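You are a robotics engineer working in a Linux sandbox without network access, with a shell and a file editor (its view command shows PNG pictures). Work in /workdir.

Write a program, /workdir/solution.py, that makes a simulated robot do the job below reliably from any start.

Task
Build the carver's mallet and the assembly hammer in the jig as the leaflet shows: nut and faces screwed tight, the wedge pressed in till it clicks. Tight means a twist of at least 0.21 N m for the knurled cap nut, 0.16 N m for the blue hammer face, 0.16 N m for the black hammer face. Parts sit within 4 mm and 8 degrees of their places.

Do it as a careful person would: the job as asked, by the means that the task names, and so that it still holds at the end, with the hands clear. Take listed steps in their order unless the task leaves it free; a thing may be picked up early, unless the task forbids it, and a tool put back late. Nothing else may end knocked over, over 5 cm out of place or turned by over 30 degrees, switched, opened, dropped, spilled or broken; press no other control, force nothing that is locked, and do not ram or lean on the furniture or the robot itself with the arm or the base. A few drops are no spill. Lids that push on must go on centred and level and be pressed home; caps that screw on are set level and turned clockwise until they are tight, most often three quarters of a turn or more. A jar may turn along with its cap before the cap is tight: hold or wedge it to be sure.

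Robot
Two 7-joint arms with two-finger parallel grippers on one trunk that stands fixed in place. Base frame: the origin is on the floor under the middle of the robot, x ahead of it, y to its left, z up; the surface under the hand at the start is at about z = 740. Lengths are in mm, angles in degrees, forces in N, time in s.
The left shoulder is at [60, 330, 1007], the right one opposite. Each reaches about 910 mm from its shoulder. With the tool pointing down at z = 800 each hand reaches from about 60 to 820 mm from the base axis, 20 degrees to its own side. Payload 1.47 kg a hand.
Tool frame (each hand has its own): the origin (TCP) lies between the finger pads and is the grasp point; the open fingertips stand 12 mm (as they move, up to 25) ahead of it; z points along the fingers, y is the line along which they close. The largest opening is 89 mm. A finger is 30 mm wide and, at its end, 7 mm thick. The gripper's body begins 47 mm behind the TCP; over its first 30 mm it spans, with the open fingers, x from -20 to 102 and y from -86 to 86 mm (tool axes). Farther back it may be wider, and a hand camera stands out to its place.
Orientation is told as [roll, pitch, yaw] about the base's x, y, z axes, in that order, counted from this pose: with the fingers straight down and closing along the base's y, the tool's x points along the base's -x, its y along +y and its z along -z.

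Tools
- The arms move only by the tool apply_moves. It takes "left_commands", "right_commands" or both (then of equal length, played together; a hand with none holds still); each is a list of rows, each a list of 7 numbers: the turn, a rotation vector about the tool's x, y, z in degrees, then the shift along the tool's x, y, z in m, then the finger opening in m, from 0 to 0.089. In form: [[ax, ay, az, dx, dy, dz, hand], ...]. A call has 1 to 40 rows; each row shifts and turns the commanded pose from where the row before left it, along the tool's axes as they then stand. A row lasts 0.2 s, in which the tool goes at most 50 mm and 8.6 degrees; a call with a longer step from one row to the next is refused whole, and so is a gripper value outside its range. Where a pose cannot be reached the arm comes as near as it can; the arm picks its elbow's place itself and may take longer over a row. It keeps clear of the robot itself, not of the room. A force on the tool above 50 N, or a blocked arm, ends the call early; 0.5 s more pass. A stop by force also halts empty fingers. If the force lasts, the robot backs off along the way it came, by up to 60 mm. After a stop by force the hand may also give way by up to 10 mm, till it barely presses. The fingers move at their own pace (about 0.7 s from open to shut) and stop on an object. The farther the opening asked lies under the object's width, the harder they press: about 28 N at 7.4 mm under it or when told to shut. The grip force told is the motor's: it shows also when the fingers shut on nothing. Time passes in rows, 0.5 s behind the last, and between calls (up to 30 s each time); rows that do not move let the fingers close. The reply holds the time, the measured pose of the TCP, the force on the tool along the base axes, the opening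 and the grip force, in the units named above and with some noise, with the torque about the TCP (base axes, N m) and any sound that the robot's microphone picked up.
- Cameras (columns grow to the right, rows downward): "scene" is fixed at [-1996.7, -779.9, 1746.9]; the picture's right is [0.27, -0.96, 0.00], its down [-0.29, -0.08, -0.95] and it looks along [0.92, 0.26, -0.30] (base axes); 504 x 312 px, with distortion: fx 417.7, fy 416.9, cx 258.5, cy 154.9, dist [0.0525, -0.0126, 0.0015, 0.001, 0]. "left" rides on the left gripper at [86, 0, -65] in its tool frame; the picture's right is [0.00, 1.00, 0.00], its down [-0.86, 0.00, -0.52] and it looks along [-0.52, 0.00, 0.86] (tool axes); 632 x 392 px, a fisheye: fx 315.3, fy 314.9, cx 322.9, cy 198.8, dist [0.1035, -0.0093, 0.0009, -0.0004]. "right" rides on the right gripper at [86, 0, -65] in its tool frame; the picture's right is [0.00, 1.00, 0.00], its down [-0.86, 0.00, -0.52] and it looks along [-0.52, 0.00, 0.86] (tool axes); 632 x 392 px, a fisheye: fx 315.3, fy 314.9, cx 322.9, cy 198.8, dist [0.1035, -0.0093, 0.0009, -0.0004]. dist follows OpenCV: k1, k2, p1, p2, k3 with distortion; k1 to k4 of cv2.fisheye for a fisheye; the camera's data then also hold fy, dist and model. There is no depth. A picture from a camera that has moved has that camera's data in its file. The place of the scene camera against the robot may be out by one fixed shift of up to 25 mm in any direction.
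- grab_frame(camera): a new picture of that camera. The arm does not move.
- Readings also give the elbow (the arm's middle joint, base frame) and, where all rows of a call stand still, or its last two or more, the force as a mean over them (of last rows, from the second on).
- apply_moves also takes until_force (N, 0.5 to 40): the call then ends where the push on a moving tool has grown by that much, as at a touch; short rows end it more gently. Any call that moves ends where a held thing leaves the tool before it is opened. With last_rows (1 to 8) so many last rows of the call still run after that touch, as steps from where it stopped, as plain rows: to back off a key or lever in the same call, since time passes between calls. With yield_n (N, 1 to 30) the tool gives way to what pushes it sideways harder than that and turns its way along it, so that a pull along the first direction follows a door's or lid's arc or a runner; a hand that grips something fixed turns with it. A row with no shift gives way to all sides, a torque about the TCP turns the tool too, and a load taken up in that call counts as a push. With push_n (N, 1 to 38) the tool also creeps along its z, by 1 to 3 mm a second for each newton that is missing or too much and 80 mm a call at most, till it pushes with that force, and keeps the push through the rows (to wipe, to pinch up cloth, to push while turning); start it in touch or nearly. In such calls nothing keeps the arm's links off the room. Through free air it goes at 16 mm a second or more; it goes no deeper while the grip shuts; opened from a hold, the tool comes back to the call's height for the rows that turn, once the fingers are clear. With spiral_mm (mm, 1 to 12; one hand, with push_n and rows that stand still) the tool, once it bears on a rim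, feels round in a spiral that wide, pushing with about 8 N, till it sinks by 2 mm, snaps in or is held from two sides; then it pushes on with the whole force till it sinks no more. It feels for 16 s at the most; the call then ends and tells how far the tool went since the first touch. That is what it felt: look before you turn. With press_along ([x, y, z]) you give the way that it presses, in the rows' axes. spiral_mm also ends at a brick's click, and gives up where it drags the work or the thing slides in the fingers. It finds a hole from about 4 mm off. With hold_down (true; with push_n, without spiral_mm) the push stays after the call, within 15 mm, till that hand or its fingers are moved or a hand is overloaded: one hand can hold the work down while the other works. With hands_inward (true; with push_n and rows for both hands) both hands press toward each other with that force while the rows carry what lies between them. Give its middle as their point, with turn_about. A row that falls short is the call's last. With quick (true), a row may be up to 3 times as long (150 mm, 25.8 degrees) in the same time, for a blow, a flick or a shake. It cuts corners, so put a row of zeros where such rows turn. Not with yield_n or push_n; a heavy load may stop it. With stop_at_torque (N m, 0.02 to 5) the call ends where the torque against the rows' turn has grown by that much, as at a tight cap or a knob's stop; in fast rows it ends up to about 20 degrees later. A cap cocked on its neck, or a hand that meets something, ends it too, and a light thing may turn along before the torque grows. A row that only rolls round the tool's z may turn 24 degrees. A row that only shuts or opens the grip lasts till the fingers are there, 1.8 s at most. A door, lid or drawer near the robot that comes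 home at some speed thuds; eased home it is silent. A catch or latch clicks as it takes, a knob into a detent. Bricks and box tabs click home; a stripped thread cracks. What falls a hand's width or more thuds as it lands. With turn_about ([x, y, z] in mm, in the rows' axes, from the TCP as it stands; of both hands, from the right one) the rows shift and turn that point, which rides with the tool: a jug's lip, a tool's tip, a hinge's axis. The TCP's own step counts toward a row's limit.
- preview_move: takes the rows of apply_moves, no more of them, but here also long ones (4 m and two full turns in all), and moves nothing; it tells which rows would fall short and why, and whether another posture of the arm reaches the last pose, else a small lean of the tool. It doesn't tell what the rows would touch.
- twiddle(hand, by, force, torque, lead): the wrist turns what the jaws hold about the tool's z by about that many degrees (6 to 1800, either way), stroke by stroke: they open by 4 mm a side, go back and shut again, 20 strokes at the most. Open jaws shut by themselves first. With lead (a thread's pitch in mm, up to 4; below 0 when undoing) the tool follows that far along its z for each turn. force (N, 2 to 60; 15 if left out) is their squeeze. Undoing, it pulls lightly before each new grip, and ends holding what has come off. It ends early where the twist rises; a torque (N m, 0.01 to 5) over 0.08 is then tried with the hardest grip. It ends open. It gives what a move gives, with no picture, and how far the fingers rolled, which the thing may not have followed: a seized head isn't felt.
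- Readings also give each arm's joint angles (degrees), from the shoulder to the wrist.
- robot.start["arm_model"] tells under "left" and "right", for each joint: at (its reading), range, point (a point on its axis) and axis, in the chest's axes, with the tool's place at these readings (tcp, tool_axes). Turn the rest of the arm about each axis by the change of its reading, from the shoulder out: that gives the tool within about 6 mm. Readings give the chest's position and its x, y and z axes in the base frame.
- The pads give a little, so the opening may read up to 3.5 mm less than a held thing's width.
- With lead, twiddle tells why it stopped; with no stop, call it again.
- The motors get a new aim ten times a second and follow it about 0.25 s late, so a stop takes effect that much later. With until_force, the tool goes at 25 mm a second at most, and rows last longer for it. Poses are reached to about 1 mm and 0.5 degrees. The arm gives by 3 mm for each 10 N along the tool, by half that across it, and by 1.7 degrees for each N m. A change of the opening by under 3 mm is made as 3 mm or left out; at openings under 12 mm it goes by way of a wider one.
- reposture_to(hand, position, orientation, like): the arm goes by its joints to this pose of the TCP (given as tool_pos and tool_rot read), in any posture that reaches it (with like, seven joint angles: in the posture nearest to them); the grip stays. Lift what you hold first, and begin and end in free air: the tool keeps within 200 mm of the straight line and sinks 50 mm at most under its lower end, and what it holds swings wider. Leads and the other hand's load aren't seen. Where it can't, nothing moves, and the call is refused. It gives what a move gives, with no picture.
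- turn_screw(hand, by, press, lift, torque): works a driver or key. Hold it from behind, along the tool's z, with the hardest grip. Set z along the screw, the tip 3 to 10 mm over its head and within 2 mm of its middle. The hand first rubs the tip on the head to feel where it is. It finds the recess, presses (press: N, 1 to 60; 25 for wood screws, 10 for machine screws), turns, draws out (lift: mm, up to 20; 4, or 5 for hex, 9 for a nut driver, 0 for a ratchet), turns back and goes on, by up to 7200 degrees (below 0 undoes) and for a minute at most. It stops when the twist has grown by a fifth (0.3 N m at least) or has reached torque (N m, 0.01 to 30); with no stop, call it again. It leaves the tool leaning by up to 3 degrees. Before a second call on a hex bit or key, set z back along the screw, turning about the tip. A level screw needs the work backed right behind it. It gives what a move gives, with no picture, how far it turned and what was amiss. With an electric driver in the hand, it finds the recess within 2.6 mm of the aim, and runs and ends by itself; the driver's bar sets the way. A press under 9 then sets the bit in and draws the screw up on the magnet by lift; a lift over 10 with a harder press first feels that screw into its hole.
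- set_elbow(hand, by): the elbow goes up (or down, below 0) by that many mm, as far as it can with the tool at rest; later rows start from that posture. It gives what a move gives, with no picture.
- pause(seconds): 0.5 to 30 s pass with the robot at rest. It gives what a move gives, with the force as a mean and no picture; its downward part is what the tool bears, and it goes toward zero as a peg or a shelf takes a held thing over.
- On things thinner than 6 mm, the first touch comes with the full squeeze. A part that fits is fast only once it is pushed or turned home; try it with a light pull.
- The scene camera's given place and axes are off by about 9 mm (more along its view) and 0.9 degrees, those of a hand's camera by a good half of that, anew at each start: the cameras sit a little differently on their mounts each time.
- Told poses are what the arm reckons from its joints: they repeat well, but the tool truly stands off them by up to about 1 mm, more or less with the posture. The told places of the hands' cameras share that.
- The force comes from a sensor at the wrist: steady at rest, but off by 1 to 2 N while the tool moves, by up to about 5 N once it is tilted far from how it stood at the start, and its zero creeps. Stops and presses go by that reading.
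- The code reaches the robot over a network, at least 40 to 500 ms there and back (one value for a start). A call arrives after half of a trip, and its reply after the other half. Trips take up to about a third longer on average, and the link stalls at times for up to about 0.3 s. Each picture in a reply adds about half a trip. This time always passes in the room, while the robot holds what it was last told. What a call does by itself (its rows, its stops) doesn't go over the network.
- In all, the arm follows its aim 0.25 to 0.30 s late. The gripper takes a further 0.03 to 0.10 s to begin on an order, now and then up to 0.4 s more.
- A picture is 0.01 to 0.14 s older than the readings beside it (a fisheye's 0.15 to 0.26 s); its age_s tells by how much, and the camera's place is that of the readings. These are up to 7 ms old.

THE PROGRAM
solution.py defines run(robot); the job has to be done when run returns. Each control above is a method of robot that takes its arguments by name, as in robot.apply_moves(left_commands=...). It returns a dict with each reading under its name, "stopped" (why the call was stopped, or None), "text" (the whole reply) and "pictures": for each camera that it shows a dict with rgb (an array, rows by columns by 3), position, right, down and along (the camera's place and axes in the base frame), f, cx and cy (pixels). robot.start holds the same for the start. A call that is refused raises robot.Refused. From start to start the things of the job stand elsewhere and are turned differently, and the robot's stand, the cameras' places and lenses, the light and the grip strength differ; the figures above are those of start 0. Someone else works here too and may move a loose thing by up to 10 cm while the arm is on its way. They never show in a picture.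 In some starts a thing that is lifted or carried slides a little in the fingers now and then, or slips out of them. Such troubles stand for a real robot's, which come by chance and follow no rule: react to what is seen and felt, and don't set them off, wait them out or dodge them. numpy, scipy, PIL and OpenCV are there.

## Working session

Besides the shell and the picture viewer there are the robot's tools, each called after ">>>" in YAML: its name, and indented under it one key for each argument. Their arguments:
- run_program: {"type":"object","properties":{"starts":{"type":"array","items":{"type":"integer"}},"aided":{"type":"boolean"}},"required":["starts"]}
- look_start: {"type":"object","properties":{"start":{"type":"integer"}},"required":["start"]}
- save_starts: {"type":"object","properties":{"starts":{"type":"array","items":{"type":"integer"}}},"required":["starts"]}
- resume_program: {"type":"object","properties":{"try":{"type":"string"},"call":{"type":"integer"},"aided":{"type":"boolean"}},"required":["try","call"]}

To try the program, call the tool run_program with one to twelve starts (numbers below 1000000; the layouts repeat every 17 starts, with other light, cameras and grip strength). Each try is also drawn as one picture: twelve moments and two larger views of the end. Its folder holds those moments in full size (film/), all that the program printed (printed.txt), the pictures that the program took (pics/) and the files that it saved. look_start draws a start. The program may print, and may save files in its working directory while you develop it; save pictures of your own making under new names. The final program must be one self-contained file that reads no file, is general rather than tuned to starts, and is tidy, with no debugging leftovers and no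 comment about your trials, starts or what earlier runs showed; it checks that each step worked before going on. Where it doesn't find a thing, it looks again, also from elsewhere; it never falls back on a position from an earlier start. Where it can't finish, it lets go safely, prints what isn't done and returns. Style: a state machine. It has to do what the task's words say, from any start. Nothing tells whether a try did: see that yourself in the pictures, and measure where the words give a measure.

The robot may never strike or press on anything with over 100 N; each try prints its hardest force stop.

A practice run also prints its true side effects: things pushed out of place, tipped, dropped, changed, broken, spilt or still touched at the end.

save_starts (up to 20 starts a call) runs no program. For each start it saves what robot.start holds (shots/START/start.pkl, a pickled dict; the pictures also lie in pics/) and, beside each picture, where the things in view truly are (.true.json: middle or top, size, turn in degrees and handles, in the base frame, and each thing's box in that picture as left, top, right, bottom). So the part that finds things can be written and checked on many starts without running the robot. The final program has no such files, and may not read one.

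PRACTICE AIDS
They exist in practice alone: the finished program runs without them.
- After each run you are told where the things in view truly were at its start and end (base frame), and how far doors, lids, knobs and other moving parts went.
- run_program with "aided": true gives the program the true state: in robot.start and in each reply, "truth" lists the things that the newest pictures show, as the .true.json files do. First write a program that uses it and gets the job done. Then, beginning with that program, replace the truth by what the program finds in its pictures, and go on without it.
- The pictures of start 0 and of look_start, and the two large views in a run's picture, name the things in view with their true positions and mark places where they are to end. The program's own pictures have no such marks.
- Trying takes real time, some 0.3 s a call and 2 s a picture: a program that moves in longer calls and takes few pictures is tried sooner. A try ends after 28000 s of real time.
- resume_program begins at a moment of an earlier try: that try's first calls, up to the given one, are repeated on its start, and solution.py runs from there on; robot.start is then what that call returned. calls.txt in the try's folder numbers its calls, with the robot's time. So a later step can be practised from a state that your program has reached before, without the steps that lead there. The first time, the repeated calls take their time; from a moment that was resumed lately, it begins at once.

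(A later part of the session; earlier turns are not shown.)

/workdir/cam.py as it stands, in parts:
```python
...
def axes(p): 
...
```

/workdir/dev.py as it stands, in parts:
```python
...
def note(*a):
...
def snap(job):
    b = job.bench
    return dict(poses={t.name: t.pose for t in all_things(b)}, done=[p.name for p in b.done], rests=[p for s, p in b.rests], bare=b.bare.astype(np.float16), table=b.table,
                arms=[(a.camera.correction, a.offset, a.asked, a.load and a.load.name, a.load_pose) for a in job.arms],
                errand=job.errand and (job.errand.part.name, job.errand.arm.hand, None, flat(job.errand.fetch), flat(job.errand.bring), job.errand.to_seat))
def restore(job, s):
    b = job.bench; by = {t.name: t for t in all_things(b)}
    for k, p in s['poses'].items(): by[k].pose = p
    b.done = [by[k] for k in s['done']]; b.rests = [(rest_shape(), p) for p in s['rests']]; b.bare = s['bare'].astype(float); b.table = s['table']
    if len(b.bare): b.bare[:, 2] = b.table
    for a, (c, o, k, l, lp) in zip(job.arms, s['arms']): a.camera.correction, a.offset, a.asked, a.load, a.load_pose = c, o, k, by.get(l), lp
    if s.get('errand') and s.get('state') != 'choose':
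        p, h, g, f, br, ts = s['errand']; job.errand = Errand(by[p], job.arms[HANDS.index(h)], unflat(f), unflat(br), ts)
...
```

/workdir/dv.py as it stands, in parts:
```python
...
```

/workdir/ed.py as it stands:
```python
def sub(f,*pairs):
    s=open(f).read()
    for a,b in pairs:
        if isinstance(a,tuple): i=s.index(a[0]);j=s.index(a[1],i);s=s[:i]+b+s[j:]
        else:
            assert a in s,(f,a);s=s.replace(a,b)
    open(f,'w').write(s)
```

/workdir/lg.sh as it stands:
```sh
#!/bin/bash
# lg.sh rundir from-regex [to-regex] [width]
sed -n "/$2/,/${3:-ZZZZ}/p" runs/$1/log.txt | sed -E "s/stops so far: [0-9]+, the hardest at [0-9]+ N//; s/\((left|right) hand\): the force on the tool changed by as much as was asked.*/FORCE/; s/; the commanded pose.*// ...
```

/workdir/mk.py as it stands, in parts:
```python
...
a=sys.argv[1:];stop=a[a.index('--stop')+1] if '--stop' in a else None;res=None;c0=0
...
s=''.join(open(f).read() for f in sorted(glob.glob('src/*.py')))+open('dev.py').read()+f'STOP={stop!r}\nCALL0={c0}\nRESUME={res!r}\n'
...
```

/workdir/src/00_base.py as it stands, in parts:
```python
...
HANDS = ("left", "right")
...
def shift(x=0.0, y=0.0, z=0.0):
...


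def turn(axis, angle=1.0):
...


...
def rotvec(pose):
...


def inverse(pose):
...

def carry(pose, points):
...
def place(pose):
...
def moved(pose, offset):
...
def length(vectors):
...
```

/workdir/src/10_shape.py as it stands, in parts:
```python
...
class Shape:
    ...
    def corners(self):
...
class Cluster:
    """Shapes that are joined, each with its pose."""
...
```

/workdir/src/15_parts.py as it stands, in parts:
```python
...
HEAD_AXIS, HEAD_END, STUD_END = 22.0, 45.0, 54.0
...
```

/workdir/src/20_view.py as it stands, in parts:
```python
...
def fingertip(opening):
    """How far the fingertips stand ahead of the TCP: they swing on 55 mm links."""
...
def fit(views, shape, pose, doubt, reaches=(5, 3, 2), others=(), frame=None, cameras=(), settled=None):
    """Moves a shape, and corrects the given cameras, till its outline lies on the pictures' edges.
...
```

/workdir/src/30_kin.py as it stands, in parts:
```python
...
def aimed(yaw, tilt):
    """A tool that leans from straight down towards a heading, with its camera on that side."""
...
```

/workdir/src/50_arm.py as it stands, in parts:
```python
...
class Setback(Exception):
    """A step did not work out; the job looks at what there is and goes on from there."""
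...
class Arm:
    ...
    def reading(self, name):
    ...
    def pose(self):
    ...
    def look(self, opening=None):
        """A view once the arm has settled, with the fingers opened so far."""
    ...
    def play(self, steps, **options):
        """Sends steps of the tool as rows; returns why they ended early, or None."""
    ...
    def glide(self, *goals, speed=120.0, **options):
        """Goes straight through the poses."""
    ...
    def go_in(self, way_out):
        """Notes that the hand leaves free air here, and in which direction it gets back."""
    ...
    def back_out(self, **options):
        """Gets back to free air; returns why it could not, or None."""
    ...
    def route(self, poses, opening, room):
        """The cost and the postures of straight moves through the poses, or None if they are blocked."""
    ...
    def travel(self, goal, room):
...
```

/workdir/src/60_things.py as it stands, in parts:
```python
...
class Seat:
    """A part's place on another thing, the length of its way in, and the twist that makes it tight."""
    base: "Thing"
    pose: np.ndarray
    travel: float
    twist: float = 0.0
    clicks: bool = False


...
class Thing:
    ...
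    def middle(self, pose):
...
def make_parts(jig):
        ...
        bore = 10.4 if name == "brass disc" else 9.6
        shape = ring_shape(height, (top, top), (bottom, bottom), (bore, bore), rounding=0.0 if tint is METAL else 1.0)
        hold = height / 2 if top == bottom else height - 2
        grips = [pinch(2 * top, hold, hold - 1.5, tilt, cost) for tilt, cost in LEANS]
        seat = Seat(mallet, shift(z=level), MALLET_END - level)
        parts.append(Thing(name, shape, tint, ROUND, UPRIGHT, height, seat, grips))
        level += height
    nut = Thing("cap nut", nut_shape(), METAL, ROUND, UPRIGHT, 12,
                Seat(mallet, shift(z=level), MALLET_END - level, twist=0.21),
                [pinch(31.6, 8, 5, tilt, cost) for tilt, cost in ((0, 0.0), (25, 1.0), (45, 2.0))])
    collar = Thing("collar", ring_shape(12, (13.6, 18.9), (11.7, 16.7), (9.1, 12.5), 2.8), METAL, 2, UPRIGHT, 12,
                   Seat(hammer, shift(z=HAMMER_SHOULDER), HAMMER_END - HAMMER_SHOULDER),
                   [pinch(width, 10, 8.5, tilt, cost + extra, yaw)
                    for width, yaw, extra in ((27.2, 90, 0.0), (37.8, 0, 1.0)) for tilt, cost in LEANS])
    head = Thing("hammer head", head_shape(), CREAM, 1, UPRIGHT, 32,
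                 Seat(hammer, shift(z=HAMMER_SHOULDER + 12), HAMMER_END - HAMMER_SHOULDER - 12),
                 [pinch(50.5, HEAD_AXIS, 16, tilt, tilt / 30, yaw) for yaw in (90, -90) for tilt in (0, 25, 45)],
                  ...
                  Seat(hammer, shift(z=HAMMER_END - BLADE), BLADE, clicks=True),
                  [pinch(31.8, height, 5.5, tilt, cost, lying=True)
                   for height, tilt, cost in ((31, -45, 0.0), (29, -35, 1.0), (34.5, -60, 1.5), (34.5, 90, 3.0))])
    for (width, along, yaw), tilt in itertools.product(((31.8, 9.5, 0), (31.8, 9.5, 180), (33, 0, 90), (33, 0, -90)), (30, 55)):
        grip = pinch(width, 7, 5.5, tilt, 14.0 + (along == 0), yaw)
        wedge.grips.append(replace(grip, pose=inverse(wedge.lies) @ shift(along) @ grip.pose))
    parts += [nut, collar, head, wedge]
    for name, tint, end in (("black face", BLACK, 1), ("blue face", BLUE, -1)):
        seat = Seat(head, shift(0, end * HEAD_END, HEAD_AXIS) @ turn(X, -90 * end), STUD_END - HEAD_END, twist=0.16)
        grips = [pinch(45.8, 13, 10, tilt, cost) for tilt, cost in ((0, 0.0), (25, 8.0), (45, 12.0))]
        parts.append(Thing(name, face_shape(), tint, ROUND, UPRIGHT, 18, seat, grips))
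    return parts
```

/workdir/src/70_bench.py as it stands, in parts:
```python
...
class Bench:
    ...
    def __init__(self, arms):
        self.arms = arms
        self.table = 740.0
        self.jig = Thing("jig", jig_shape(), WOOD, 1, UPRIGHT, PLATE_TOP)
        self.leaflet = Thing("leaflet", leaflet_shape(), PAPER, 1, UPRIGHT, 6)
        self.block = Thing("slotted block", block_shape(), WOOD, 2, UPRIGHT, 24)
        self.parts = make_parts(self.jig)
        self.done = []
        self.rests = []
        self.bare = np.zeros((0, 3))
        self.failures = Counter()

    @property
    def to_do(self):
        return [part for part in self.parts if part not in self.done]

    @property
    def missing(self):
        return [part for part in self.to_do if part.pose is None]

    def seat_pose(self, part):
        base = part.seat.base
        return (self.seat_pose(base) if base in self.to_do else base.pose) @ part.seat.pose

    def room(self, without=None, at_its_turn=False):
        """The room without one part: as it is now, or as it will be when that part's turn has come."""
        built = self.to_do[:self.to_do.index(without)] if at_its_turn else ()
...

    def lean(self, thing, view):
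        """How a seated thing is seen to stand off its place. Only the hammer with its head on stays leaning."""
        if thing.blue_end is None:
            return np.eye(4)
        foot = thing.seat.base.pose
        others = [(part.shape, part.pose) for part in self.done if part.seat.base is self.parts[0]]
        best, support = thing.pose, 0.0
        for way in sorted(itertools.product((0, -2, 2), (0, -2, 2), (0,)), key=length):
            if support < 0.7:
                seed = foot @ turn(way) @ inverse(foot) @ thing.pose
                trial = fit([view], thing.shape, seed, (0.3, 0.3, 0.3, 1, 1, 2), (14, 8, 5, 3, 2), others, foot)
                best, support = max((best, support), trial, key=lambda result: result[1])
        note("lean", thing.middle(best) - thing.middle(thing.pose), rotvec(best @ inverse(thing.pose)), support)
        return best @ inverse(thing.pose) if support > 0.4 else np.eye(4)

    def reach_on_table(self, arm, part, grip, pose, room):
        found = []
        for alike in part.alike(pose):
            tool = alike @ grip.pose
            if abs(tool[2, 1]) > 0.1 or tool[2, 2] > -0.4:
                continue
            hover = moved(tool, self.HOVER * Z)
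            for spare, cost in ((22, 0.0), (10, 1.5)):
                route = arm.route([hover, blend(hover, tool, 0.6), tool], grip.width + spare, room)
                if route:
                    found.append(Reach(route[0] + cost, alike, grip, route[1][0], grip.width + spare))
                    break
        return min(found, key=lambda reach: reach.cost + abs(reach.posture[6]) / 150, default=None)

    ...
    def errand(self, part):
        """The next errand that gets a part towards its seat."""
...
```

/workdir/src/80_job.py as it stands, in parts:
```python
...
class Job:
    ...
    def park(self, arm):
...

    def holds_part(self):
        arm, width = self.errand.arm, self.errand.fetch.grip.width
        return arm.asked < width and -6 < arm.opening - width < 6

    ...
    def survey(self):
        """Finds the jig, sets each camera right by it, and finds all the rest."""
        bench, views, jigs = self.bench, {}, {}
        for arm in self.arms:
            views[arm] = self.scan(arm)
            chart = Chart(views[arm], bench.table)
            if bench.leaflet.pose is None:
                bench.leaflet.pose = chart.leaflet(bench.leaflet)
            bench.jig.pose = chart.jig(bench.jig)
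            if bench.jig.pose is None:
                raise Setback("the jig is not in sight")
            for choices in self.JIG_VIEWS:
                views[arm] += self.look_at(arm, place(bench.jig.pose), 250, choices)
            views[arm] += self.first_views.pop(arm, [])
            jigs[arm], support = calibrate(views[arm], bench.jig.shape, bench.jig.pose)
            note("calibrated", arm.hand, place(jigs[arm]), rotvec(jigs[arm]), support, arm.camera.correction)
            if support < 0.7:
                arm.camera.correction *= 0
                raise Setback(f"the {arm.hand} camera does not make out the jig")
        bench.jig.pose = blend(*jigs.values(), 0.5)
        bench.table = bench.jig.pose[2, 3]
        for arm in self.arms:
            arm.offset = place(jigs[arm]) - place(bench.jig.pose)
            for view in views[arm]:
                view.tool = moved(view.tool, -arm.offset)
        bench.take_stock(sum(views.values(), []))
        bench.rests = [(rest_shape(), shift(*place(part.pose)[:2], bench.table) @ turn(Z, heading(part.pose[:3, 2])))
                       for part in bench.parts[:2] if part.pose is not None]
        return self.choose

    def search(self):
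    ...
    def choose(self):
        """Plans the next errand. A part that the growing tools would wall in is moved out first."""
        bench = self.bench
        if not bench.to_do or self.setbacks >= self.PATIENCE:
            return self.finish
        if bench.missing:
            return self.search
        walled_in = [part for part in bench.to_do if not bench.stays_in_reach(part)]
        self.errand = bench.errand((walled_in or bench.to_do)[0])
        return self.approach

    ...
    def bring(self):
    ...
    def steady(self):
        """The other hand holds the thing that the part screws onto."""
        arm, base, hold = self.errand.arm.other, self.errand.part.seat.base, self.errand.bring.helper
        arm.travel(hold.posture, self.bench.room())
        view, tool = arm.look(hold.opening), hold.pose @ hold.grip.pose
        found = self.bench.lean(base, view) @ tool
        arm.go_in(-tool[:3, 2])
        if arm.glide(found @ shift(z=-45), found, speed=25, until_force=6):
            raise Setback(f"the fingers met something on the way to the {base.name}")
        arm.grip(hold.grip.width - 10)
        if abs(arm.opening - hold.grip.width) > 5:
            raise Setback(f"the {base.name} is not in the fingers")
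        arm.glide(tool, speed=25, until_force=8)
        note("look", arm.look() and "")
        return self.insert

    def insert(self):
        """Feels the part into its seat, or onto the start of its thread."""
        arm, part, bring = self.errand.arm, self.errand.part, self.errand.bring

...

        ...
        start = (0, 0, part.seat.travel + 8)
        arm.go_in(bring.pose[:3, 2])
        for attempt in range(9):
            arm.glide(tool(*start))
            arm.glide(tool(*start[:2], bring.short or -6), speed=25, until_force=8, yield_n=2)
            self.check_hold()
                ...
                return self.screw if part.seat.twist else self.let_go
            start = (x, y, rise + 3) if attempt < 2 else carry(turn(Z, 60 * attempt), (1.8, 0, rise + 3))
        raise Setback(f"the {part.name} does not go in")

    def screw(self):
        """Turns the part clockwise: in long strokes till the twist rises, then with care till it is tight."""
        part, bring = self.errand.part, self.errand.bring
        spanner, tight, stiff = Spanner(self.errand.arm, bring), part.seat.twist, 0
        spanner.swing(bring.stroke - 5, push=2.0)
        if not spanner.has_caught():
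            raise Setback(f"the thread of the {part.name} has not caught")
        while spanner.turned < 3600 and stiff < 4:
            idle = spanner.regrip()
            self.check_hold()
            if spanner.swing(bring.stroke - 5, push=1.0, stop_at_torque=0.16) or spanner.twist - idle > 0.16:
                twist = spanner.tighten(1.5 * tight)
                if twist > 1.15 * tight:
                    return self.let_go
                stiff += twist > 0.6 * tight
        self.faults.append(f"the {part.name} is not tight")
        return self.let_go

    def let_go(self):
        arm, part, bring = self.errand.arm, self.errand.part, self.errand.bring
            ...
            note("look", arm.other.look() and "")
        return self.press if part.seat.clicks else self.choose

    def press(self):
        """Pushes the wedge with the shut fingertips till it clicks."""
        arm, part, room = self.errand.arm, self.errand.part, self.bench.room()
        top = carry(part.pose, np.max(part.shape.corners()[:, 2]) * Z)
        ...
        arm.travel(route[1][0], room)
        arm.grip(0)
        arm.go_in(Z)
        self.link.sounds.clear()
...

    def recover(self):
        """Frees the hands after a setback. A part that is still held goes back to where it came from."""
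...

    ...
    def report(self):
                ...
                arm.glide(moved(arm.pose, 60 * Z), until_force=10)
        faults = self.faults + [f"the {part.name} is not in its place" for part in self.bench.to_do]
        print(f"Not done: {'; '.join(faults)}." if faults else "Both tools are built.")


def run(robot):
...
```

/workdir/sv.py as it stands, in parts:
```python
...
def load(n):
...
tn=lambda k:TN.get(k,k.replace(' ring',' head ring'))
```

```bash
cd /workdir && cat > t8.py <<'EOF'
import pickle,sys
for r in sys.argv[1:]:
    first,ST,VV=pickle.load(open(f'runs/{r}/dump.pkl','rb'));last=None
    for d in VV:
        T={t['name']:t for t in d['truth'] or []}
        if d['tag'][1]=='cap nut' and d['tag'][0] in('steady','let_go') and 'knurled cap nut' in T:
            print(r,d['tag'][0],*[{k:v for k,v in T[n].items() if k not in('name','size','box','handles','size_mm')} for n in('knurled cap nut','round mallet handle','yellow head ring') if n in T])
EOF
python3 t8.py 021_start4{6,7,8,9} | cut -c1-400; grep -B11 "twists" runs/021_start49/log.txt | sed -n 13,50p | cut -c1-130
```

```text
021_start46 steady {'centre': [671.0, -29.0, 1028.0], 'yaw': -7.0, 'tilt': 0, 'foot_top_z': [1017.0, 1038.0]} {'centre': [670.0, -30.0, 869.0], 'yaw': -69.0, 'tilt': 0, 'foot_top_z': [752.0, 987.0]} {'centre': [670.0, -30.0, 933.0], 'yaw': 168.0, 'tilt': 0, 'foot_top_z': [924.0, 942.0]}
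021_start46 steady {'centre': [670.0, -29.0, 1028.0], 'yaw': -7.0, 'tilt': 0, 'foot_top_z': [1017.0, 1038.0]} {'centre': [671.0, -30.0, 870.0], 'yaw': -68.0, 'tilt': 0, 'foot_top_z': [752.0, 987.0]} {'centre': [671.0, -31.0, 933.0], 'yaw': 168.0, 'tilt': 0, 'foot_top_z': [923.0, 942.0]}
021_start46 let_go {'centre': [670.0, -28.0, 986.0], 'yaw': -52.0, 'tilt': 0, 'foot_top_z': [976.0, 996.0]} {'centre': [670.0, -29.0, 870.0], 'yaw': -82.0, 'tilt': 0, 'foot_top_z': [752.0, 987.0]} {'centre': [670.0, -28.0, 933.0], 'yaw': 153.0, 'tilt': 0, 'foot_top_z': [924.0, 942.0]}
021_start46 let_go {'centre': [670.0, -30.0, 986.0], 'yaw': -52.0, 'tilt': 0, 'foot_top_z': [976.0, 996.0]} {'centre': [670.0, -29.0, 869.0], 'yaw': -82.0, 'tilt': 0, 'foot_top_z': [752.0, 987.0]} {'centre': [669.0, -29.0, 933.0], 'yaw': 153.0, 'tilt': 0, 'foot_top_z': [924.0, 942.0]}
021_start47 steady {'centre': [620.0, 120.0, 1027.0], 'yaw': -113.0, 'tilt': 0, 'foot_top_z': [1017.0, 1037.0]} {'centre': [620.0, 120.0, 869.0], 'yaw': 156.0, 'tilt': 0, 'foot_top_z': [752.0, 987.0]} {'centre': [620.0, 119.0, 933.0], 'yaw': -47.0, 'tilt': 0, 'foot_top_z': [924.0, 942.0]}
021_start47 steady {'centre': [620.0, 120.0, 1027.0], 'yaw': -113.0, 'tilt': 0, 'foot_top_z': [1017.0, 1038.0]} {'centre': [620.0, 119.0, 869.0], 'yaw': 156.0, 'tilt': 0, 'foot_top_z': [752.0, 987.0]} {'centre': [620.0, 118.0, 933.0], 'yaw': -47.0, 'tilt': 0, 'foot_top_z': [923.0, 942.0]}
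021_start47 let_go {'centre': [620.0, 121.0, 986.0], 'yaw': -147.0, 'tilt': 0, 'foot_top_z': [976.0, 996.0]} {'centre': [620.0, 121.0, 869.0], 'yaw': 152.0, 'tilt': 0, 'foot_top_z': [752.0, 987.0]} {'centre': [620.0, 120.0, 933.0], 'yaw': -51.0, 'tilt': 0, 'foot_top_z': [924.0, 942.0]}
021_start47 let_go {'centre': [620.0, 120.0, 986.0], 'yaw': -147.0, 'tilt': 0, 'foot_top_z': [976.0, 996.0]} {'centre': [620.0, 120.0, 869.0], 'yaw': 152.0, 'tilt': 0, 'foot_top_z': [752.0, 987.0]} {'centre': [620.0, 120.0, 933.0], 'yaw': -51.0, 'tilt': 0, 'foot_top_z': [924.0, 942.0]}
021_start48 steady {'centre': [620.0, 21.0, 1027.0], 'yaw': -133.0, 'tilt': 0, 'foot_top_z': [1017.0, 1037.0]} {'centre': [620.0, 20.0, 869.0], 'yaw': 156.0, 'tilt': 0, 'foot_top_z': [752.0, 987.0]} {'centre': [620.0, 20.0, 933.0], 'yaw': -21.0, 'tilt': 0, 'foot_top_z': [924.0, 942.0]}
021_start48 steady {'centre': [621.0, 21.0, 1027.0], 'yaw': -133.0, 'tilt': 0, 'foot_top_z': [1017.0, 1037.0]} {'centre': [620.0, 20.0, 870.0], 'yaw': 156.0, 'tilt': 0, 'foot_top_z': [752.0, 987.0]} {'centre': [619.0, 20.0, 933.0], 'yaw': -21.0, 'tilt': 0, 'foot_top_z': [923.0, 942.0]}
021_start48 let_go {'centre': [620.0, 21.0, 986.0], 'yaw': -160.0, 'tilt': 0, 'foot_top_z': [976.0, 996.0]} {'centre': [620.0, 21.0, 869.0], 'yaw': 154.0, 'tilt': 0, 'foot_top_z': [752.0, 987.0]} {'centre': [620.0, 20.0, 933.0], 'yaw': -29.0, 'tilt': 0, 'foot_top_z': [924.0, 942.0]}
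021_start48 let_go {'centre': [620.0, 21.0, 986.0], 'yaw': -160.0, 'tilt': 0, 'foot_top_z': [976.0, 996.0]} {'centre': [620.0, 21.0, 869.0], 'yaw': 154.0, 'tilt': 0, 'foot_top_z': [752.0, 987.0]} {'centre': [620.0, 20.0, 933.0], 'yaw': -29.0, 'tilt': 0, 'foot_top_z': [924.0, 942.0]}
021_start49 steady {'centre': [619.0, 70.0, 1027.0], 'yaw': -105.0, 'tilt': 0, 'foot_top_z': [1017.0, 1038.0]} {'centre': [620.0, 70.0, 869.0], 'yaw': 156.0, 'tilt': 0, 'foot_top_z': [752.0, 987.0]} {'centre': [620.0, 70.0, 933.0], 'yaw': 78.0, 'tilt': 0, 'foot_top_z': [924.0, 942.0]}
021_start49 steady {'centre': [619.0, 70.0, 1027.0], 'yaw': -105.0, 'tilt': 0, 'foot_top_z': [1017.0, 1038.0]} {'centre': [620.0, 70.0, 869.0], 'yaw': 155.0, 'tilt': 0, 'foot_top_z': [752.0, 987.0]} {'centre': [620.0, 70.0, 933.0], 'yaw': 78.0, 'tilt': 0, 'foot_top_z': [924.0, 942.0]}
021_start49 let_go {'centre': [623.0, 74.0, 986.0], 'yaw': -151.0, 'tilt': 1, 'foot_top_z': [975.0, 996.0]} {'centre': [621.0, 72.0, 870.0], 'yaw': 135.0, 'tilt': 1, 'foot_top_z': [752.0, 988.0]} {'centre': [622.0, 73.0, 933.0], 'yaw': 57.0, 'tilt': 1, 'foot_top_z': [923.0, 943.0]}
021_start49 let_go {'centre': [620.0, 70.0, 986.0], 'yaw': -152.0, 'tilt': 0, 'foot_top_z': [976.0, 996.0]} {'centre': [620.0, 70.0, 869.0], 'yaw': 134.0, 'tilt': 0, 'foot_top_z': [752.0, 987.0]} {'centre': [620.0, 70.0, 933.0], 'yaw': 56.0, 'tilt': 0, 'foot_top_z': [924.0, 942.0]}
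--
418 781.7 apply l 1  [620.8, 69.4, 1006.3] F [-0.5, -0.1, 0.0] M [0.03, 0.0, -0.04] o 32.0 25.9 
419 782.5 apply l 1  [621.1, 69.8, 1006.2] F [-1.2, -1.2, 1.9] M [0.02, -0.02, 0.09] o 32.0 25.9 
420 783.3 apply l 1  [621.1, 70.6, 1005.9] F [-0.8, -0.2, 1.9] M [0.05, -0.05, 0.18] o 31.6 25.1 
421 784.2 apply l 1  [620.9, 69.6, 1005.8] F [-0.8, 0.4, 1.6] M [0.04, -0.05, 0.23] o 32.0 25.0 
422 785.0 apply l 1  [620.3, 69.4, 1005.7] F [-0.8, -0.1, 0.1] M [0.05, -0.02, 0.21] o 32.0 25.3 
423 785.8 apply l 1  [621.4, 70.2, 1005.8] F [-1.6, -0.1, -0.1] M [0.06, 0.04, 0.12] o 32.0 25.4 
424 786.7 apply l 1  [621.5, 70.7, 1005.8] F [-0.9, 0.3, -0.3] M [0.07, 0.0, 0.2] o 31.6 25.5 
425 788.3 apply l 1  [620.5, 69.1, 1006.0] F [-0.5, 0.9, -1.1] M [0.04, 0.01, 0.18] o 32.0 25.0 
426 789.2 apply l 1  [621.0, 69.3, 1006.1] F [-1.1, 0.2, -1.2] M [0.03, 0.03, 0.13] o 32.0 26.3 
427 790.0 apply l 1  [621.4, 69.7, 1006.0] F [-0.5, 0.6, -1.1] M [0.01, -0.02, 0.2] o 31.6 26.0 
428 791.8 apply l 1  [620.8, 70.6, 1006.1] F [0.0, -0.2, -0.3] M [0.02, -0.01, 0.0] o 41.3 0.2 
   # twists [0.09 0.18 0.23 0.21 0.12 0.2  0.18 0.13 0.2 ] -0.0 0.0 turned 2191.704
--
435 800.0 apply l 1  [621.1, 69.9, 1006.0] F [0.2, -0.5, -0.1] M [0.03, -0.07, -0.03] o 31.6 28.2 
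436 800.9 apply l 1  [621.1, 69.5, 1005.9] F [0.0, 0.2, -0.2] M [-0.03, -0.12, 0.15] o 31.6 27.6 
437 801.7 apply l 1  [620.5, 70.2, 1005.7] F [-0.1, -0.8, -0.2] M [0.03, -0.04, 0.18] o 32.0 26.8 
438 803.3 apply l 1  [620.7, 69.9, 1005.8] F [-0.6, 0.2, -0.9] M [0.04, -0.01, 0.1] o 31.6 26.9 
439 804.2 apply l 1  [621.8, 69.1, 1006.2] F [-1.2, -0.1, -2.7] M [0.07, -0.01, 0.22] o 31.6 27.8 
440 805.0 apply l 1  [621.1, 70.4, 1006.5] F [-0.1, -0.1, -1.2] M [0.04, -0.07, 0.21] o 32.0 26.7 
441 805.8 apply l 1  [620.9, 70.3, 1006.5] F [0.3, 0.4, -0.3] M [0.1, -0.02, 0.13] o 32.0 26.9 
442 807.5 apply l 1  [620.8, 69.1, 1006.3] F [-0.2, 0.9, 0.8] M [0.0, -0.07, 0.16] o 32.0 27.3 
443 808.3 apply l 1  [620.3, 69.3, 1006.1] F [-0.6, 0.6, 1.7] M [0.04, 0.0, 0.18] o 32.0 27.3 
444 809.2 apply l 1  [620.9, 70.1, 1006.1] F [-0.8, 0.3, 2.5] M [0.06, -0.01, 0.17] o 31.6 27.3 
445 810.2 apply l 1  [621.8, 70.1, 1004.8] F [-0.3, -0.3, -0.4] M [0.03, -0.04, 0.0] o 41.3 0.1 
   # twists [0.15 0.18 0.1  0.22 0.21 0.13 0.16 0.18 0.17] -0.0 -0.0 turned 2237.988
--
452 830.4 apply l 1  [620.2, 69.5, 1006.0] F [-0.7, 0.3, 2.0] M [0.05, 0.04, 0.0] o 32.0 27.5 
453 831.2 apply l 1  [620.6, 69.7, 1005.8] F [-1.1, 0.0, 2.0] M [0.0, 0.08, 0.15] o 32.0 28.0 
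454 832.0 apply l 1  [621.7, 70.4, 1005.7] F [-1.7, 0.1, 0.0] M [0.05, 0.09, 0.22] o 31.6 27.9 
455 832.9 apply l 1  [620.8, 69.5, 1006.0] F [-0.5, 0.5, -0.3] M [0.07, 0.01, 0.23] o 32.0 27.9 
456 834.5 apply l 1  [621.5, 70.6, 1005.9] F [-2.2, -0.9, -0.1] M [-0.08, 0.0, 0.09] o 32.0 27.7 
457 835.5 apply l 1  [621.6, 70.1, 1005.9] F [-1.8, 0.4, -0.2] M [0.1, 0.09, 0.19] o 31.6 27.8 
458 836.3 apply l 1  [620.3, 69.8, 1006.1] F [-1.2, 0.7, -0.4] M [0.04, 0.04, 0.2] o 32.0 27.3 
459 838.0 apply l 1  [621.2, 69.5, 1005.9] F [-1.3, 1.3, -0.4] M [0.1, 0.0, 0.11] o 32.0 27.5 
460 838.8 apply l 1  [620.9, 68.8, 1006.0] F [-0.7, 0.6, 0.0] M [0.05, 0.03, 0.21] o 31.6 27.8 
461 839.6 apply l 1  [621.2, 70.2, 1006.2] F [-0.9, 0.0, -0.4] M [0.02, -0.05, 0.25] o 32.0 27.1 
462 840.7 apply l 1  [621.1, 70.1, 1006.3] F [-0.2, -0.3, -0.3] M [0.03, -0.04, 0.0] o 42.1 0.1 
```

```bash
cd /workdir && for f in runs/01[0279]_*/log.txt runs/021*/log.txt; do echo -n "$f "; grep -oE " o [0-9.]+ [0-9.]+" $f | awk '$3>15{print $3}' | sort -n | awk '{a[NR]=$1} END{print a[1],a[int(NR/2)],a[NR]}'; done; grep -E "^[0-9]" runs/021_start47/log.txt | awk '$1>=345 && $1<=420' | grep -oE "^[0-9]+ [0-9.]+|o [0-9.]+ [0-9.]+" | paste - - | awk '$5>5{printf "%s:%s ",$2,$5}'
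```

```text
runs/010_start0/log.txt 22.3 22.9 26.4
runs/010_start12/log.txt 24.8 25.8 26.0
runs/010_start3/log.txt 26.1 26.2 26.8
runs/010_start4/log.txt 25.6 25.8 26.0
runs/012_start12/log.txt 22.1 24.6 26.1
runs/012_start3/log.txt 22.0 24.7 28.0
runs/012_start4/log.txt 21.9 24.9 28.2
runs/012_start7/log.txt 23.1 23.9 27.0
runs/017_start12/log.txt 15.8 25.5 28.3
runs/017_start3/log.txt 21.9 26.4 28.5
runs/017_start4/log.txt 22.5 25.3 28.6
runs/017_start7/log.txt 22.0 26.0 28.4
runs/019_start12/log.txt 25.0 25.6 26.2
runs/019_start3/log.txt 21.8 25.5 28.5
runs/019_start4/log.txt 22.4 25.0 28.2
runs/019_start7/log.txt 22.5 25.5 28.4
runs/021_start46/log.txt 22.0 25.2 28.7
runs/021_start47/log.txt 21.9 25.1 28.3
runs/021_start48/log.txt 21.3 25.0 28.4
runs/021_start49/log.txt 22.0 25.0 28.3
598.8:26.1 600.3:25.5 607.3:25.1 608.8:25.3 618.0:28.1 626.5:28.2 635.5:27.1 644.6:27.5 653.6:24.9 654.7:25.2 657.8:25.3 658.6:25.1 659.5:24.7 660.4:25.5 661.5:24.7 663.1:25.3 664.0:25.2 664.9:25.4 665.8:25.0 666.6:25.1 672.5:24.9 681.0:25.2 690.0:26.3 697.5:25.8 706.5:27.5 714.4:26.7 723.4:25.4 729.4:25.6 736.6:27.7 737.5:28.1 738.4:27.7 739.2:28.0 740.1:27.7 741.0:27.5 741.9:28.1 742.7:27.5 743.6:28.0 744.5:28.0 749.6:25.6 750.9:24.9 753.9:25.3 754.8:25.2 755.7:25.1 756.5:25.1 757.4:25.4 758.3:25.0 759.1:25.0 760.0:25.8 760.9:25.5 761.8:25.4 
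```

```bash
cd /workdir && ./lg.sh 021_start46 "== take mallet" "== let_go" 130 | grep -v repos | head -42; cat > t8.py <<'EOF'
exec(open('dv.py').read())
import sys
for r in sys.argv[1:]:
    first,ST,VV=pickle.load(open(f'runs/{r}/dump.pkl','rb'));o=[]
    for d in VV:
        T={t['name']:t for t in d['truth'] or []};n=d['tag'][1]
        if d['tag'][0]=='bring' and tn(n) in T:
            lp=d['state']['arms'][HANDS.index(d['hand'])][4];p=d['tool']@lp
            o.append('%s %s'%(n[:8],np.round(T[tn(n)]['centre']-P[n].middle(p),1).tolist()))
    print(r,' '.join(o))
EOF
python3 t8.py 021_start4{6,7,8,9} 019_start{3,4,7,12} | cut -c1-500
```

```text
== take mallet handle left tilt 55 after call 94 cpu 10
95 176.6 apply l 12 {uf: 6} [552.7, 70.5, 787.1] F [0.1, -0.1, 0.2] M [0.02, -0.01, 0.0] o 48.7 0.0 q [ 10 57 17 64 5 90 -147]
96 178.1 apply l 1 [552.8, 70.5, 787.1] F [0.0, -0.1, 0.0] M [0.01, -0.03, 0.01] o 27.3 25.8 
97 180.0 apply l 4 [553.0, 70.2, 841.7] F [0.3, 0.0, -0.6] M [0.0, 0.02, -0.01] o 27.3 25.6 q [ 10 53 18 62 5 96 -145]
== bring mallet handle left tilt 55 after call 97 cpu 10
98 185.6 apply l 22 [656.1, -36.6, 923.5] F [0.2, 0.1, -0.9] M [-0.01, 0.03, 0.0] o 27.3 26.5 q [ 50 40 -7 81 -60 58 -72]
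 # travel 22 off [ 3. -0. -5. 1. 3. -2. -1.]
99 186.9 pause l [656.0, -36.8, 923.7] F [0.2, 0.1, -0.7] M [-0.02, 0.04, 0.01] o 27.3 25.7 
100 pic left view 15
 # in hand [-0.3 0.2 0.05] [-0.04 0.39 0.06] 0.8
== insert mallet handle left tilt 55 after call 100 cpu 11
101 188.9 apply l 2 [656.5, -37.9, 898.9] F [0.2, 0.0, -0.6] M [-0.01, 0.04, 0.01] o 27.3 26.1 
102 190.8 apply l 12 {uf: 8, yield_n: 2} [656.2, -38.0, 886.7] F [-0.3, -0.4, -0.4] M [-0.03, 0.15, 0.03] o 27.3 26.2 q [ 50 44 -8
 # left to go [ 0.61 0.72 37.3 ]
103 191.9 apply l 1 [656.2, -37.8, 889.9] F [0.2, -0.1, -0.9] M [0.0, 0.01, 0.02] o 27.3 26.1 
104 193.4 apply l 10 {uf: 8, yield_n: 2} [656.0, -38.1, 886.7] F [-0.4, 0.1, -0.8] M [-0.03, 0.08, -0.02] o 27.3 25.9 q [ 50 44 -8
 # left to go [ 0.15 0.67 37.41]
105 194.5 apply l 1 [656.1, -38.1, 890.1] F [0.3, 0.2, -0.7] M [-0.02, 0.04, -0.02] o 27.3 25.6 
106 196.1 apply l 10 {uf: 8, yield_n: 2} [655.7, -38.4, 886.4] F [-0.9, 0.6, -0.6] M [-0.05, 0.24, 0.0] o 27.3 26.2 q [ 50 44 -8 8
 # left to go [ 0.39 0.9 37.14]
107 197.3 apply l 1 [657.9, -37.8, 890.2] F [0.0, 0.2, -0.7] M [-0.03, 0.02, -0.02] o 27.3 26.1 
108 198.8 apply l 10 {uf: 8, yield_n: 2} [657.7, -38.3, 888.5] F [-0.3, 0.1, -0.5] M [-0.03, 0.07, -0.01] o 27.3 25.7 q [ 50 44 -8
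 # left to go [-1.22 1.7 39.21]
109 199.9 apply l 1 [658.5, -36.0, 891.8] F [0.1, 0.2, -0.9] M [-0.02, 0.0, -0.02] o 27.3 26.2 
110 201.4 apply l 10 {uf: 8, yield_n: 2} [656.6, -38.0, 886.6] F [-1.1, 0.2, -0.9] M [-0.1, 0.25, -0.01] o 27.3 26.0 q [ 50 44 -8 
 # left to go [-0.42 0.92 37.31]
111 202.6 apply l 1 [656.8, -35.2, 891.0] F [0.3, 0.0, -0.7] M [-0.02, 0.05, 0.01] o 27.3 26.3 
112 205.5 apply l 10 {uf: 8, yield_n: 2} [655.9, -37.2, 850.1] F [0.5, -1.4, 0.8] M [-0.05, -0.07, -0.03] o 27.3 26.1 q [ 50 47 -8
 # left to go [-0.32 0.57 0.81]
== let_go mallet handle left tilt 55 after call 112 cpu 11
021_start46 mallet h [1.2, 0.3, 0.4] hammer h [2.5, -0.5, -2.4] brass co [0.5, -0.5, -0.7] brown ri [0.3, -0.1, -0.5] cream ri [1.2, -0.0, -0.4] red ring [-2.4, 1.8, 3.2] yellow r [0.9, -0.7, -0.9] black ri [1.0, -0.4, -0.9] orange r [0.7, -0.1, -0.7] brass di [0.3, -0.4, -0.4] cap nut [0.8, -0.3, -0.2] collar [0.4, 0.3, -1.2] hammer h [-0.6, 0.2, -0.9] wedge [1.2, -0.3, -1.7] wedge [1.6, -0.2, 0.2] black fa [0.9, -0.6, -1.1] black fa [0.8, -1.3, -0.6] blue fac [0.3, 0.7, 0.8]
021_start47 mallet h [-0.5, -1.6, 1.1] hammer h [0.6, -1.2, -0.7] brass co [-0.0, -0.0, -0.4] brown ri [-0.3, -1.2, -1.0] cream ri [0.6, -0.0, -0.9] red ring [1.2, -0.4, -1.0] yellow r [1.2, -0.5, -1.0] black ri [0.4, -1.1, -0.9] orange r [1.2, -0.7, -1.0] brass di [0.2, -0.4, -0.3] cap nut [-0.2, -0.6, -0.8] collar [-0.3, -0.8, -0.1] hammer h [0.1, -0.3, -0.1] wedge [0.9, -0.6, 0.4] black fa [-0.4, -0.8, -0.6] black fa [1.2, -1.0, 0.2] blue fac [-0.9, 0.0, 0.3]
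021_start48 mallet h [-0.6, -0.5, -0.7] hammer h [1.3, 0.6, -1.3] brass co [0.6, 0.1, -1.8] brown ri [0.2, 0.4, -1.3] cream ri [1.0, -0.7, -1.8] red ring [0.9, 0.1, -1.7] yellow r [0.7, 0.1, -1.1] black ri [0.1, 0.2, -1.2] orange r [0.1, 0.6, -2.2] brass di [1.4, 0.0, -1.5] cap nut [-0.1, -0.1, -2.2] collar [0.5, -0.4, -1.9] hammer h [0.1, -0.6, -1.4] wedge [1.7, 0.1, -1.0] black fa [-0.6, -0.1, -2.3] black fa [0.0, -0.5, -0.5] blue fac [-0.3, 1.6, -0.4]
021_start49 yellow r [-0.3, -0.5, -1.7] mallet h [-0.1, -0.8, -0.8] hammer h [1.3, 0.7, -0.8] brass co [0.8, -0.2, -1.5] brown ri [0.9, -0.8, -1.0] cream ri [0.2, -0.6, -1.2] red ring [1.3, -0.3, -2.0] yellow r [0.6, 0.1, -0.8] black ri [0.7, 0.4, -1.2] orange r [0.4, -0.2, -1.5] brass di [0.5, 0.0, -1.5] cap nut [-0.1, -0.7, -0.7] collar [0.6, 0.5, -0.8] hammer h [0.1, 0.1, -1.9] wedge [1.9, -0.0, 0.1] black fa [-0.8, -0.1, -1.6] black fa [0.1, -1.2, -0.8] blue fac [-1.2, 1.5, -0.4]
019_start3 mallet h [-0.7, -2.3, 0.6] hammer h [0.5, 0.5, -1.0] brass co [0.3, -0.4, -1.1] brown ri [0.7, -1.0, -0.5] cream ri [0.8, -1.1, -1.0] red ring [0.5, -0.7, -0.3] yellow r [1.0, -0.8, -0.9] black ri [-0.1, -0.7, -1.1] orange r [0.5, -1.1, -0.9] brass di [0.1, -0.5, -0.6] cap nut [-0.1, -0.7, -0.2] cap nut [0.3, -0.7, -0.3] cap nut [-0.0, -0.5, -0.8] cap nut [-0.4, -0.6, -1.3] cap nut [0.3, 0.3, -0.7] cap nut [-0.4, -0.0, -0.8] cap nut [-0.4, -0.7, -0.9] cap nut [-0.4, -0.2, -1.1] cap nu
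019_start4 mallet h [-0.1, -0.5, 0.1] hammer h [0.8, 0.2, -1.0] brass co [-0.1, -0.5, -1.0] brown ri [-0.4, 0.3, -0.6] cream ri [0.9, -0.1, -0.0] red ring [0.7, -0.4, -0.4] yellow r [-0.3, 0.0, -1.2] black ri [0.0, 0.3, -0.9] orange r [0.3, 0.3, -0.3] brass di [1.0, 0.4, -0.8] cap nut [-0.4, -0.4, -0.7] collar [0.7, -0.6, -0.6] hammer h [0.6, 0.2, -0.9] wedge [0.1, 0.1, 0.5] black fa [-0.8, -0.1, -0.2] black fa [-0.1, 0.8, -0.3] black fa [0.2, -0.6, -0.9] blue fac [-0.5, 1.2, -0.6]
019_start7 mallet h [-0.3, -0.9, 0.5] hammer h [-0.5, -0.2, -0.6] brass co [-0.1, -0.8, -1.2] brown ri [0.6, 0.5, 1.1] cream ri [0.4, -0.1, -1.2] red ring [0.4, 0.0, -0.8] yellow r [0.2, -1.1, -0.3] black ri [0.3, -0.6, -0.7] orange r [0.4, -0.4, -0.1] brass di [-0.6, -0.3, -0.6] cap nut [-0.2, -1.2, -0.2]
019_start12 mallet h [1.7, 0.9, -0.6] hammer h [1.2, 0.5, 0.7]
```

```bash
cd /workdir && cat > src/55_spanner.py <<'EOF'
class Spanner:
    """A hand that turns its load clockwise on a thread, stroke by stroke."""

    def __init__(self, arm, reach):
        self.arm, self.reach = arm, reach
        self.axis = reach.pose @ shift(z=2.5)
        self.stroke = reach.stroke - 5
        self.pace = 23 if reach.grip.pose[2, 2] < -0.999 else 12
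        self.angle = self.turned = 0.0

    def wrench(self):
        """The two sideways forces and the twist that the wrist feels, in the thread's axes."""
        force, lever = self.arm.reading("contact_force"), (place(self.arm.pose) - place(self.axis)) / 1000
        moment = self.arm.reading("moment") + np.cross(lever, force)
        return np.r_[force @ self.axis[:3, :2], moment @ self.axis[:3, 2]]

    def swing(self, angle, pace, push=0.0, first=np.eye(4)):
        count, load = int(abs(angle) / pace) + 1, self.arm.load_pose
        step = load @ turn(Z, -angle / count) @ shift(z=-push / count) @ inverse(load)
        if stopped := self.arm.play([first] + [step] * count, quick=pace > 8):
            raise Setback(f"the hand was stopped as it turned: {stopped}")
        self.angle += angle
        self.turned += max(angle, 0)

    def catch(self):
        """Starts the thread under a slight push, and tries with a light pull whether it holds."""
        load = self.arm.load_pose
        self.swing(self.stroke, 8, push=0.5, first=load @ shift(z=-1.5) @ inverse(load))
        note("caught at", place(inverse(self.axis) @ self.arm.pose @ load), self.wrench())
        return bool(self.arm.glide(moved(self.arm.pose, 12 * self.axis[:3, 2]), speed=10, until_force=5))

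    def release(self):
        """Opens the fingers; returns the wrench that went with them."""
        held = self.wrench()
        self.arm.grip(self.reach.opening)
        return held - self.wrench()

    def go_back(self):
        arm, grip = self.arm, self.reach.grip
        arm.load_pose = inverse(grip.pose)
        self.swing(-self.angle, 23, first=inverse(arm.pose) @ self.axis @ turn(Z, -self.angle) @ grip.pose)

    def run_on(self):
        """A whole stroke with a light grip; returns the twist. A sideways force tells where the axis truly is."""
        self.go_back()
        self.arm.asked = self.reach.grip.width - 4.5
        self.swing(self.stroke, self.pace)
        if self.arm.reading("grasp_force") < 4:
            raise Setback(f"the {self.arm.load.name} is not on its thread")
        strain = self.release()
        self.axis = self.axis @ shift(*np.clip(0.15 * strain[:2], -1, 1))
        note("stroke", strain, self.turned)
        return strain[2]

    def tighten(self, enough):
        """Small steps with the hardest grip, till the twist is enough or the fingers slide; returns the twist."""
        self.go_back()
        idle, felt = self.wrench()[2], [0.0]
        self.arm.grip(0)
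        while self.angle < 44 and felt[-1] < enough and (self.angle < 12 or max(felt) > 0.08):
            self.swing(4.0, 8)
            felt.append(self.wrench()[2] - idle)
        note("twists", np.array(felt), "turned", self.turned, self.wrench())
        return max(felt) if length(self.release()[:2]) < 10 else 0.0


EOF
cat > e1.py <<'EOF'
from ed import sub
sub('src/60_things.py',
('''    """A part's place on another thing, the length of its way in, and the twist that makes it tight."""''','''    """A part's place on another thing and the length of its way in; a thread's turns and the twist when tight."""'''),
("    twist: float = 0.0\n","    turns: int = 0\n    twist: float = 0.0\n"),
("twist=0.21","turns=6, twist=0.21"),
("        seat = Seat(head, shift(0, end * HEAD_END, HEAD_AXIS) @ turn(X, -90 * end), STUD_END - HEAD_END, twist=0.16)",
"        seat = Seat(head, shift(0, end * HEAD_END, HEAD_AXIS) @ turn(X, -90 * end), STUD_END - HEAD_END,\n                    turns=4, twist=0.16)"))
sub('src/70_bench.py',
(("    def lean(self","    def reach_on_table"),'''    def lean(self, view):
        """How the hammer is seen to lean in its socket, as it does under one face alone."""
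        hammer = self.head.seat.base
        cluster = Cluster([(part.shape, part.pose) for part in self.done[self.done.index(self.head):]])
        seeds = [hammer.pose @ turn((x, y, 0)) @ inverse(hammer.pose) for x in (0, -1.5, 1.5, -3, 3) for y in (0, -2, 2)]
        lean, support = max((fit([view], cluster, seed, (0.3, 0.3, 0.3, 1, 1, 2), (10, 6, 4, 3, 2), frame=hammer.pose)
                             for seed in seeds), key=lambda result: result[1])
        note("lean", carry(lean, place(self.head.pose)) - place(self.head.pose), rotvec(lean), support)
        if support < 0.45:
            raise Setback("the hammer's head is not made out")
        return lean

'''),
("        self.done = []\n","        self.head = self.parts[-1].seat.base\n        self.done = []\n"))
sub('src/80_job.py',
("""        view, tool = arm.look(hold.opening), hold.pose @ hold.grip.pose
        found = self.bench.lean(base, view) @ tool
""","""        arm.grip(hold.opening)
        tool = hold.pose @ hold.grip.pose
        found = self.bench.lean(arm.look()) @ tool if base is self.bench.head else tool
"""),
("        arm.grip(hold.grip.width - 10)\n","        arm.grip(0)\n"),
(("    def screw(self)","    def let_go"),'''    def screw(self):
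        """Turns the part clockwise: in long strokes till the twist rises, then with care till it is tight."""
        part, seat = self.errand.part, self.errand.part.seat
        spanner, twists = Spanner(self.errand.arm, self.errand.bring), [0.0]
        if not spanner.catch():
            raise Setback(f"the thread of the {part.name} has not caught")
        spanner.release()
        while spanner.turned < 360 * (seat.turns + 4) and len(twists) < 5 and max(twists) < 1.25 * seat.twist:
            if len(twists) > 1 or spanner.run_on() > 0.07:
                twist = spanner.tighten(1.4 * seat.twist)
                if twist > 0.6 * seat.twist and spanner.turned > 360 * (seat.turns - 1):
                    twists.append(twist)
        if max(twists) < seat.twist:
            self.faults.append(f"the {part.name} is not tight")
        return self.let_go

'''),
("""        return self.press if part.seat.clicks else self.choose
""","""        return self.choose
"""),
("""        if not bench.to_do or self.setbacks >= self.PATIENCE:
            return self.finish
""","""        if self.setbacks >= self.PATIENCE:
            return self.finish
        if self.unclicked:
            return self.press
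        if not bench.to_do:
            return self.finish
"""),
("""    def holds_part(self):""",'''    @property
    def unclicked(self):
        """The wedge, if it is in its slot but has not been heard to click home, or has popped out since."""
        sounds = re.findall("click|snap|pop", " ".join(["pop", *self.link.sounds]))
        return next((part for part in self.bench.done if part.seat.clicks and sounds[-1] == "pop"), None)

    def holds_part(self):'''),
(("        arm, part, room = self.errand.arm, self.errand.part, self.bench.room()","    def recover"),'''        part, room = self.unclicked, self.bench.room()
        top = carry(part.pose, np.max(part.shape.corners()[:, 2]) * Z)
        tools = [shift(*top) @ aimed(yaw, 0) @ shift(z=-fingertip(0)) for yaw in range(-90, 91, 30)]
        choices = [(route[0] + (arm is not self.errand.arm), arm, tool, route[1][0])
                   for arm in self.arms for tool in tools
                   if (route := arm.route([moved(tool, 50 * Z), moved(tool, 10 * Z)], 0, room))]
        _, arm, tool, posture = min(choices, key=lambda choice: choice[0])
        self.park(arm.other)
        arm.travel(posture, room)
        arm.grip(0)
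        arm.go_in(Z)
        arm.glide(moved(tool, 20 * Z), moved(tool, -3 * Z), speed=25, until_force=3)
        note("touch", place(arm.pose) - place(tool))
        arm.glide(moved(arm.pose, -20 * Z), speed=5, until_force=40 if self.setbacks else 32)
        note("pressed", place(arm.pose) - place(tool))
        arm.back_out()
        if self.unclicked:
            raise Setback(f"the {part.name} has not clicked")
        return self.choose

'''),
("""        faults = self.faults + [f"the {part.name} is not in its place" for part in self.bench.to_do]
""","""        faults = self.faults + [f"the {part.name} is not in its place" for part in self.bench.to_do]
        if self.unclicked:
            faults.append(f"the {self.unclicked.name} has not clicked")
"""),
("        for attempt in range(9):\n","        for attempt in range(12):\n"),
("start = (x, y, rise + 3) if attempt < 2 else carry(turn(Z, 60 * attempt), (1.8, 0, rise + 3))","start = carry(turn(Z, 137 * attempt), (1.6 + attempt / 8, 0, rise + 3)) if attempt else (x, y, rise + 3)"),
("        arm.go_in(bring.pose[:3, 2])\n","        arm.go_in(bring.pose[:3, 2])\n        if part.seat.clicks:\n            self.link.sounds.clear()\n"))
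EOF
python3 e1.py; grep -E "^== (choose|steady)" runs/021_start46/log.txt | tail -12; python3 mk.py --resume 021_start46 302 --stop "cap nut"
```

```text
== choose  after call 286 cpu 20
== steady cap nut left tilt 25 after call 302 cpu 23
== choose  after call 479 cpu 24
== choose  after call 517 cpu 25
== choose  after call 533 cpu 25
== choose  after call 546 cpu 26
== choose  after call 572 cpu 26
== choose  after call 596 cpu 28
== steady black face left tilt 0 after call 620 cpu 29
== choose  after call 794 cpu 30
== steady blue face right tilt 0 after call 805 cpu 31
== choose  after call 960 cpu 33
```

```bash
cd /workdir && cat > e1.py <<'EOF'
from ed import sub
sub('dev.py',("table=b.table,\n","table=b.table, sounds=list(job.link.sounds), ways=[a.way_out for a in job.arms],\n"),
("    if len(b.bare): b.bare","    job.link.sounds = s.get('sounds', ['snap'])\n    for a, w in zip(job.arms, s.get('ways', ())): a.way_out = w\n    if len(b.bare): b.bare"),
("if s.get('errand') and s.get('state') != 'choose':","if s.get('errand'):"))
EOF
python3 e1.py; python3 mk.py --resume 021_start46 302 --stop "cap nut"
```

```text
(no output)
```

>>> resume_program:
  try: "021_start46"
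  call: 302
  aided: true

```text
start 46: the program ran to its end; ended at 762 s after 85 calls; force stops 0; side effects: none; picture: runs/022_start46/film.png
truly, at the start (base frame, mm): round mallet handle middle [572.0, 75.0, 770.0], turned -79.0 degrees; brass cone middle [750.0, 44.0, 747.0], turned -8.0 degrees; brown head ring middle [613.0, 366.0, 746.0], turned -122.0 degrees; cream head ring middle [790.0, -33.0, 749.0], turned 3.0 degrees; red head ring middle [573.0, 268.0, 745.0], turned -94.0 degrees; yellow head ring middle [597.0, 169.0, 749.0], turned -178.0 degrees; black head ring middle [660.0, 252.0, 745.0], turned -21.0 degrees; orange head ring middle [748.0, 296.0, 748.0], turned 165.0 degrees; brass disc middle [449.0, -81.0, 744.0], turned -36.0 degrees; oval hammer handle middle [604.0, -262.0, 767.0], turned -92.0 degrees; oval steel collar middle [741.0, -461.0, 746.0], turned 7.0 degrees; banded hammer head middle [587.0, -390.0, 762.0], turned 38.0 degrees; knurled cap nut middle [428.0, 186.0, 750.0], turned 52.0 degrees; red wedge middle [787.0, -330.0, 747.0], turned 96.0 degrees; blue hammer face middle [498.0, -524.0, 752.0], turned 173.0 degrees; black hammer face middle [675.0, -359.0, 752.0], turned -88.0 degrees
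truly, at the end (base frame, mm): round mallet handle middle [670.0, -29.0, 869.0], turned -78.0 degrees; brass cone middle [670.0, -30.0, 877.0], turned 28.0 degrees; brown head ring middle [670.0, -30.0, 890.0], turned -176.0 degrees; cream head ring middle [670.0, -30.0, 905.0], turned 9.0 degrees; red head ring middle [670.0, -30.0, 919.0], turned -105.0 degrees; yellow head ring middle [670.0, -30.0, 933.0], turned 158.0 degrees; black head ring middle [670.0, -29.0, 947.0], turned -60.0 degrees; orange head ring middle [670.0, -29.0, 960.0], turned 126.0 degrees; brass disc middle [670.0, -30.0, 972.0], turned -29.0 degrees; oval hammer handle middle [575.0, -170.0, 870.0], turned -88.0 degrees; banded hammer head middle [587.0, -390.0, 762.0], turned 38.0 degrees; knurled cap nut middle [670.0, -29.0, 986.0], turned -38.0 degrees; red wedge middle [787.0, -330.0, 747.0], turned 96.0 degrees; blue hammer face middle [498.0, -524.0, 752.0], turned 173.0 degrees; black hammer face middle [675.0, -359.0, 752.0], turned -88.0 degrees; hammer rest middle [596.0, -262.0, 753.0], turned -92.0 degrees
```

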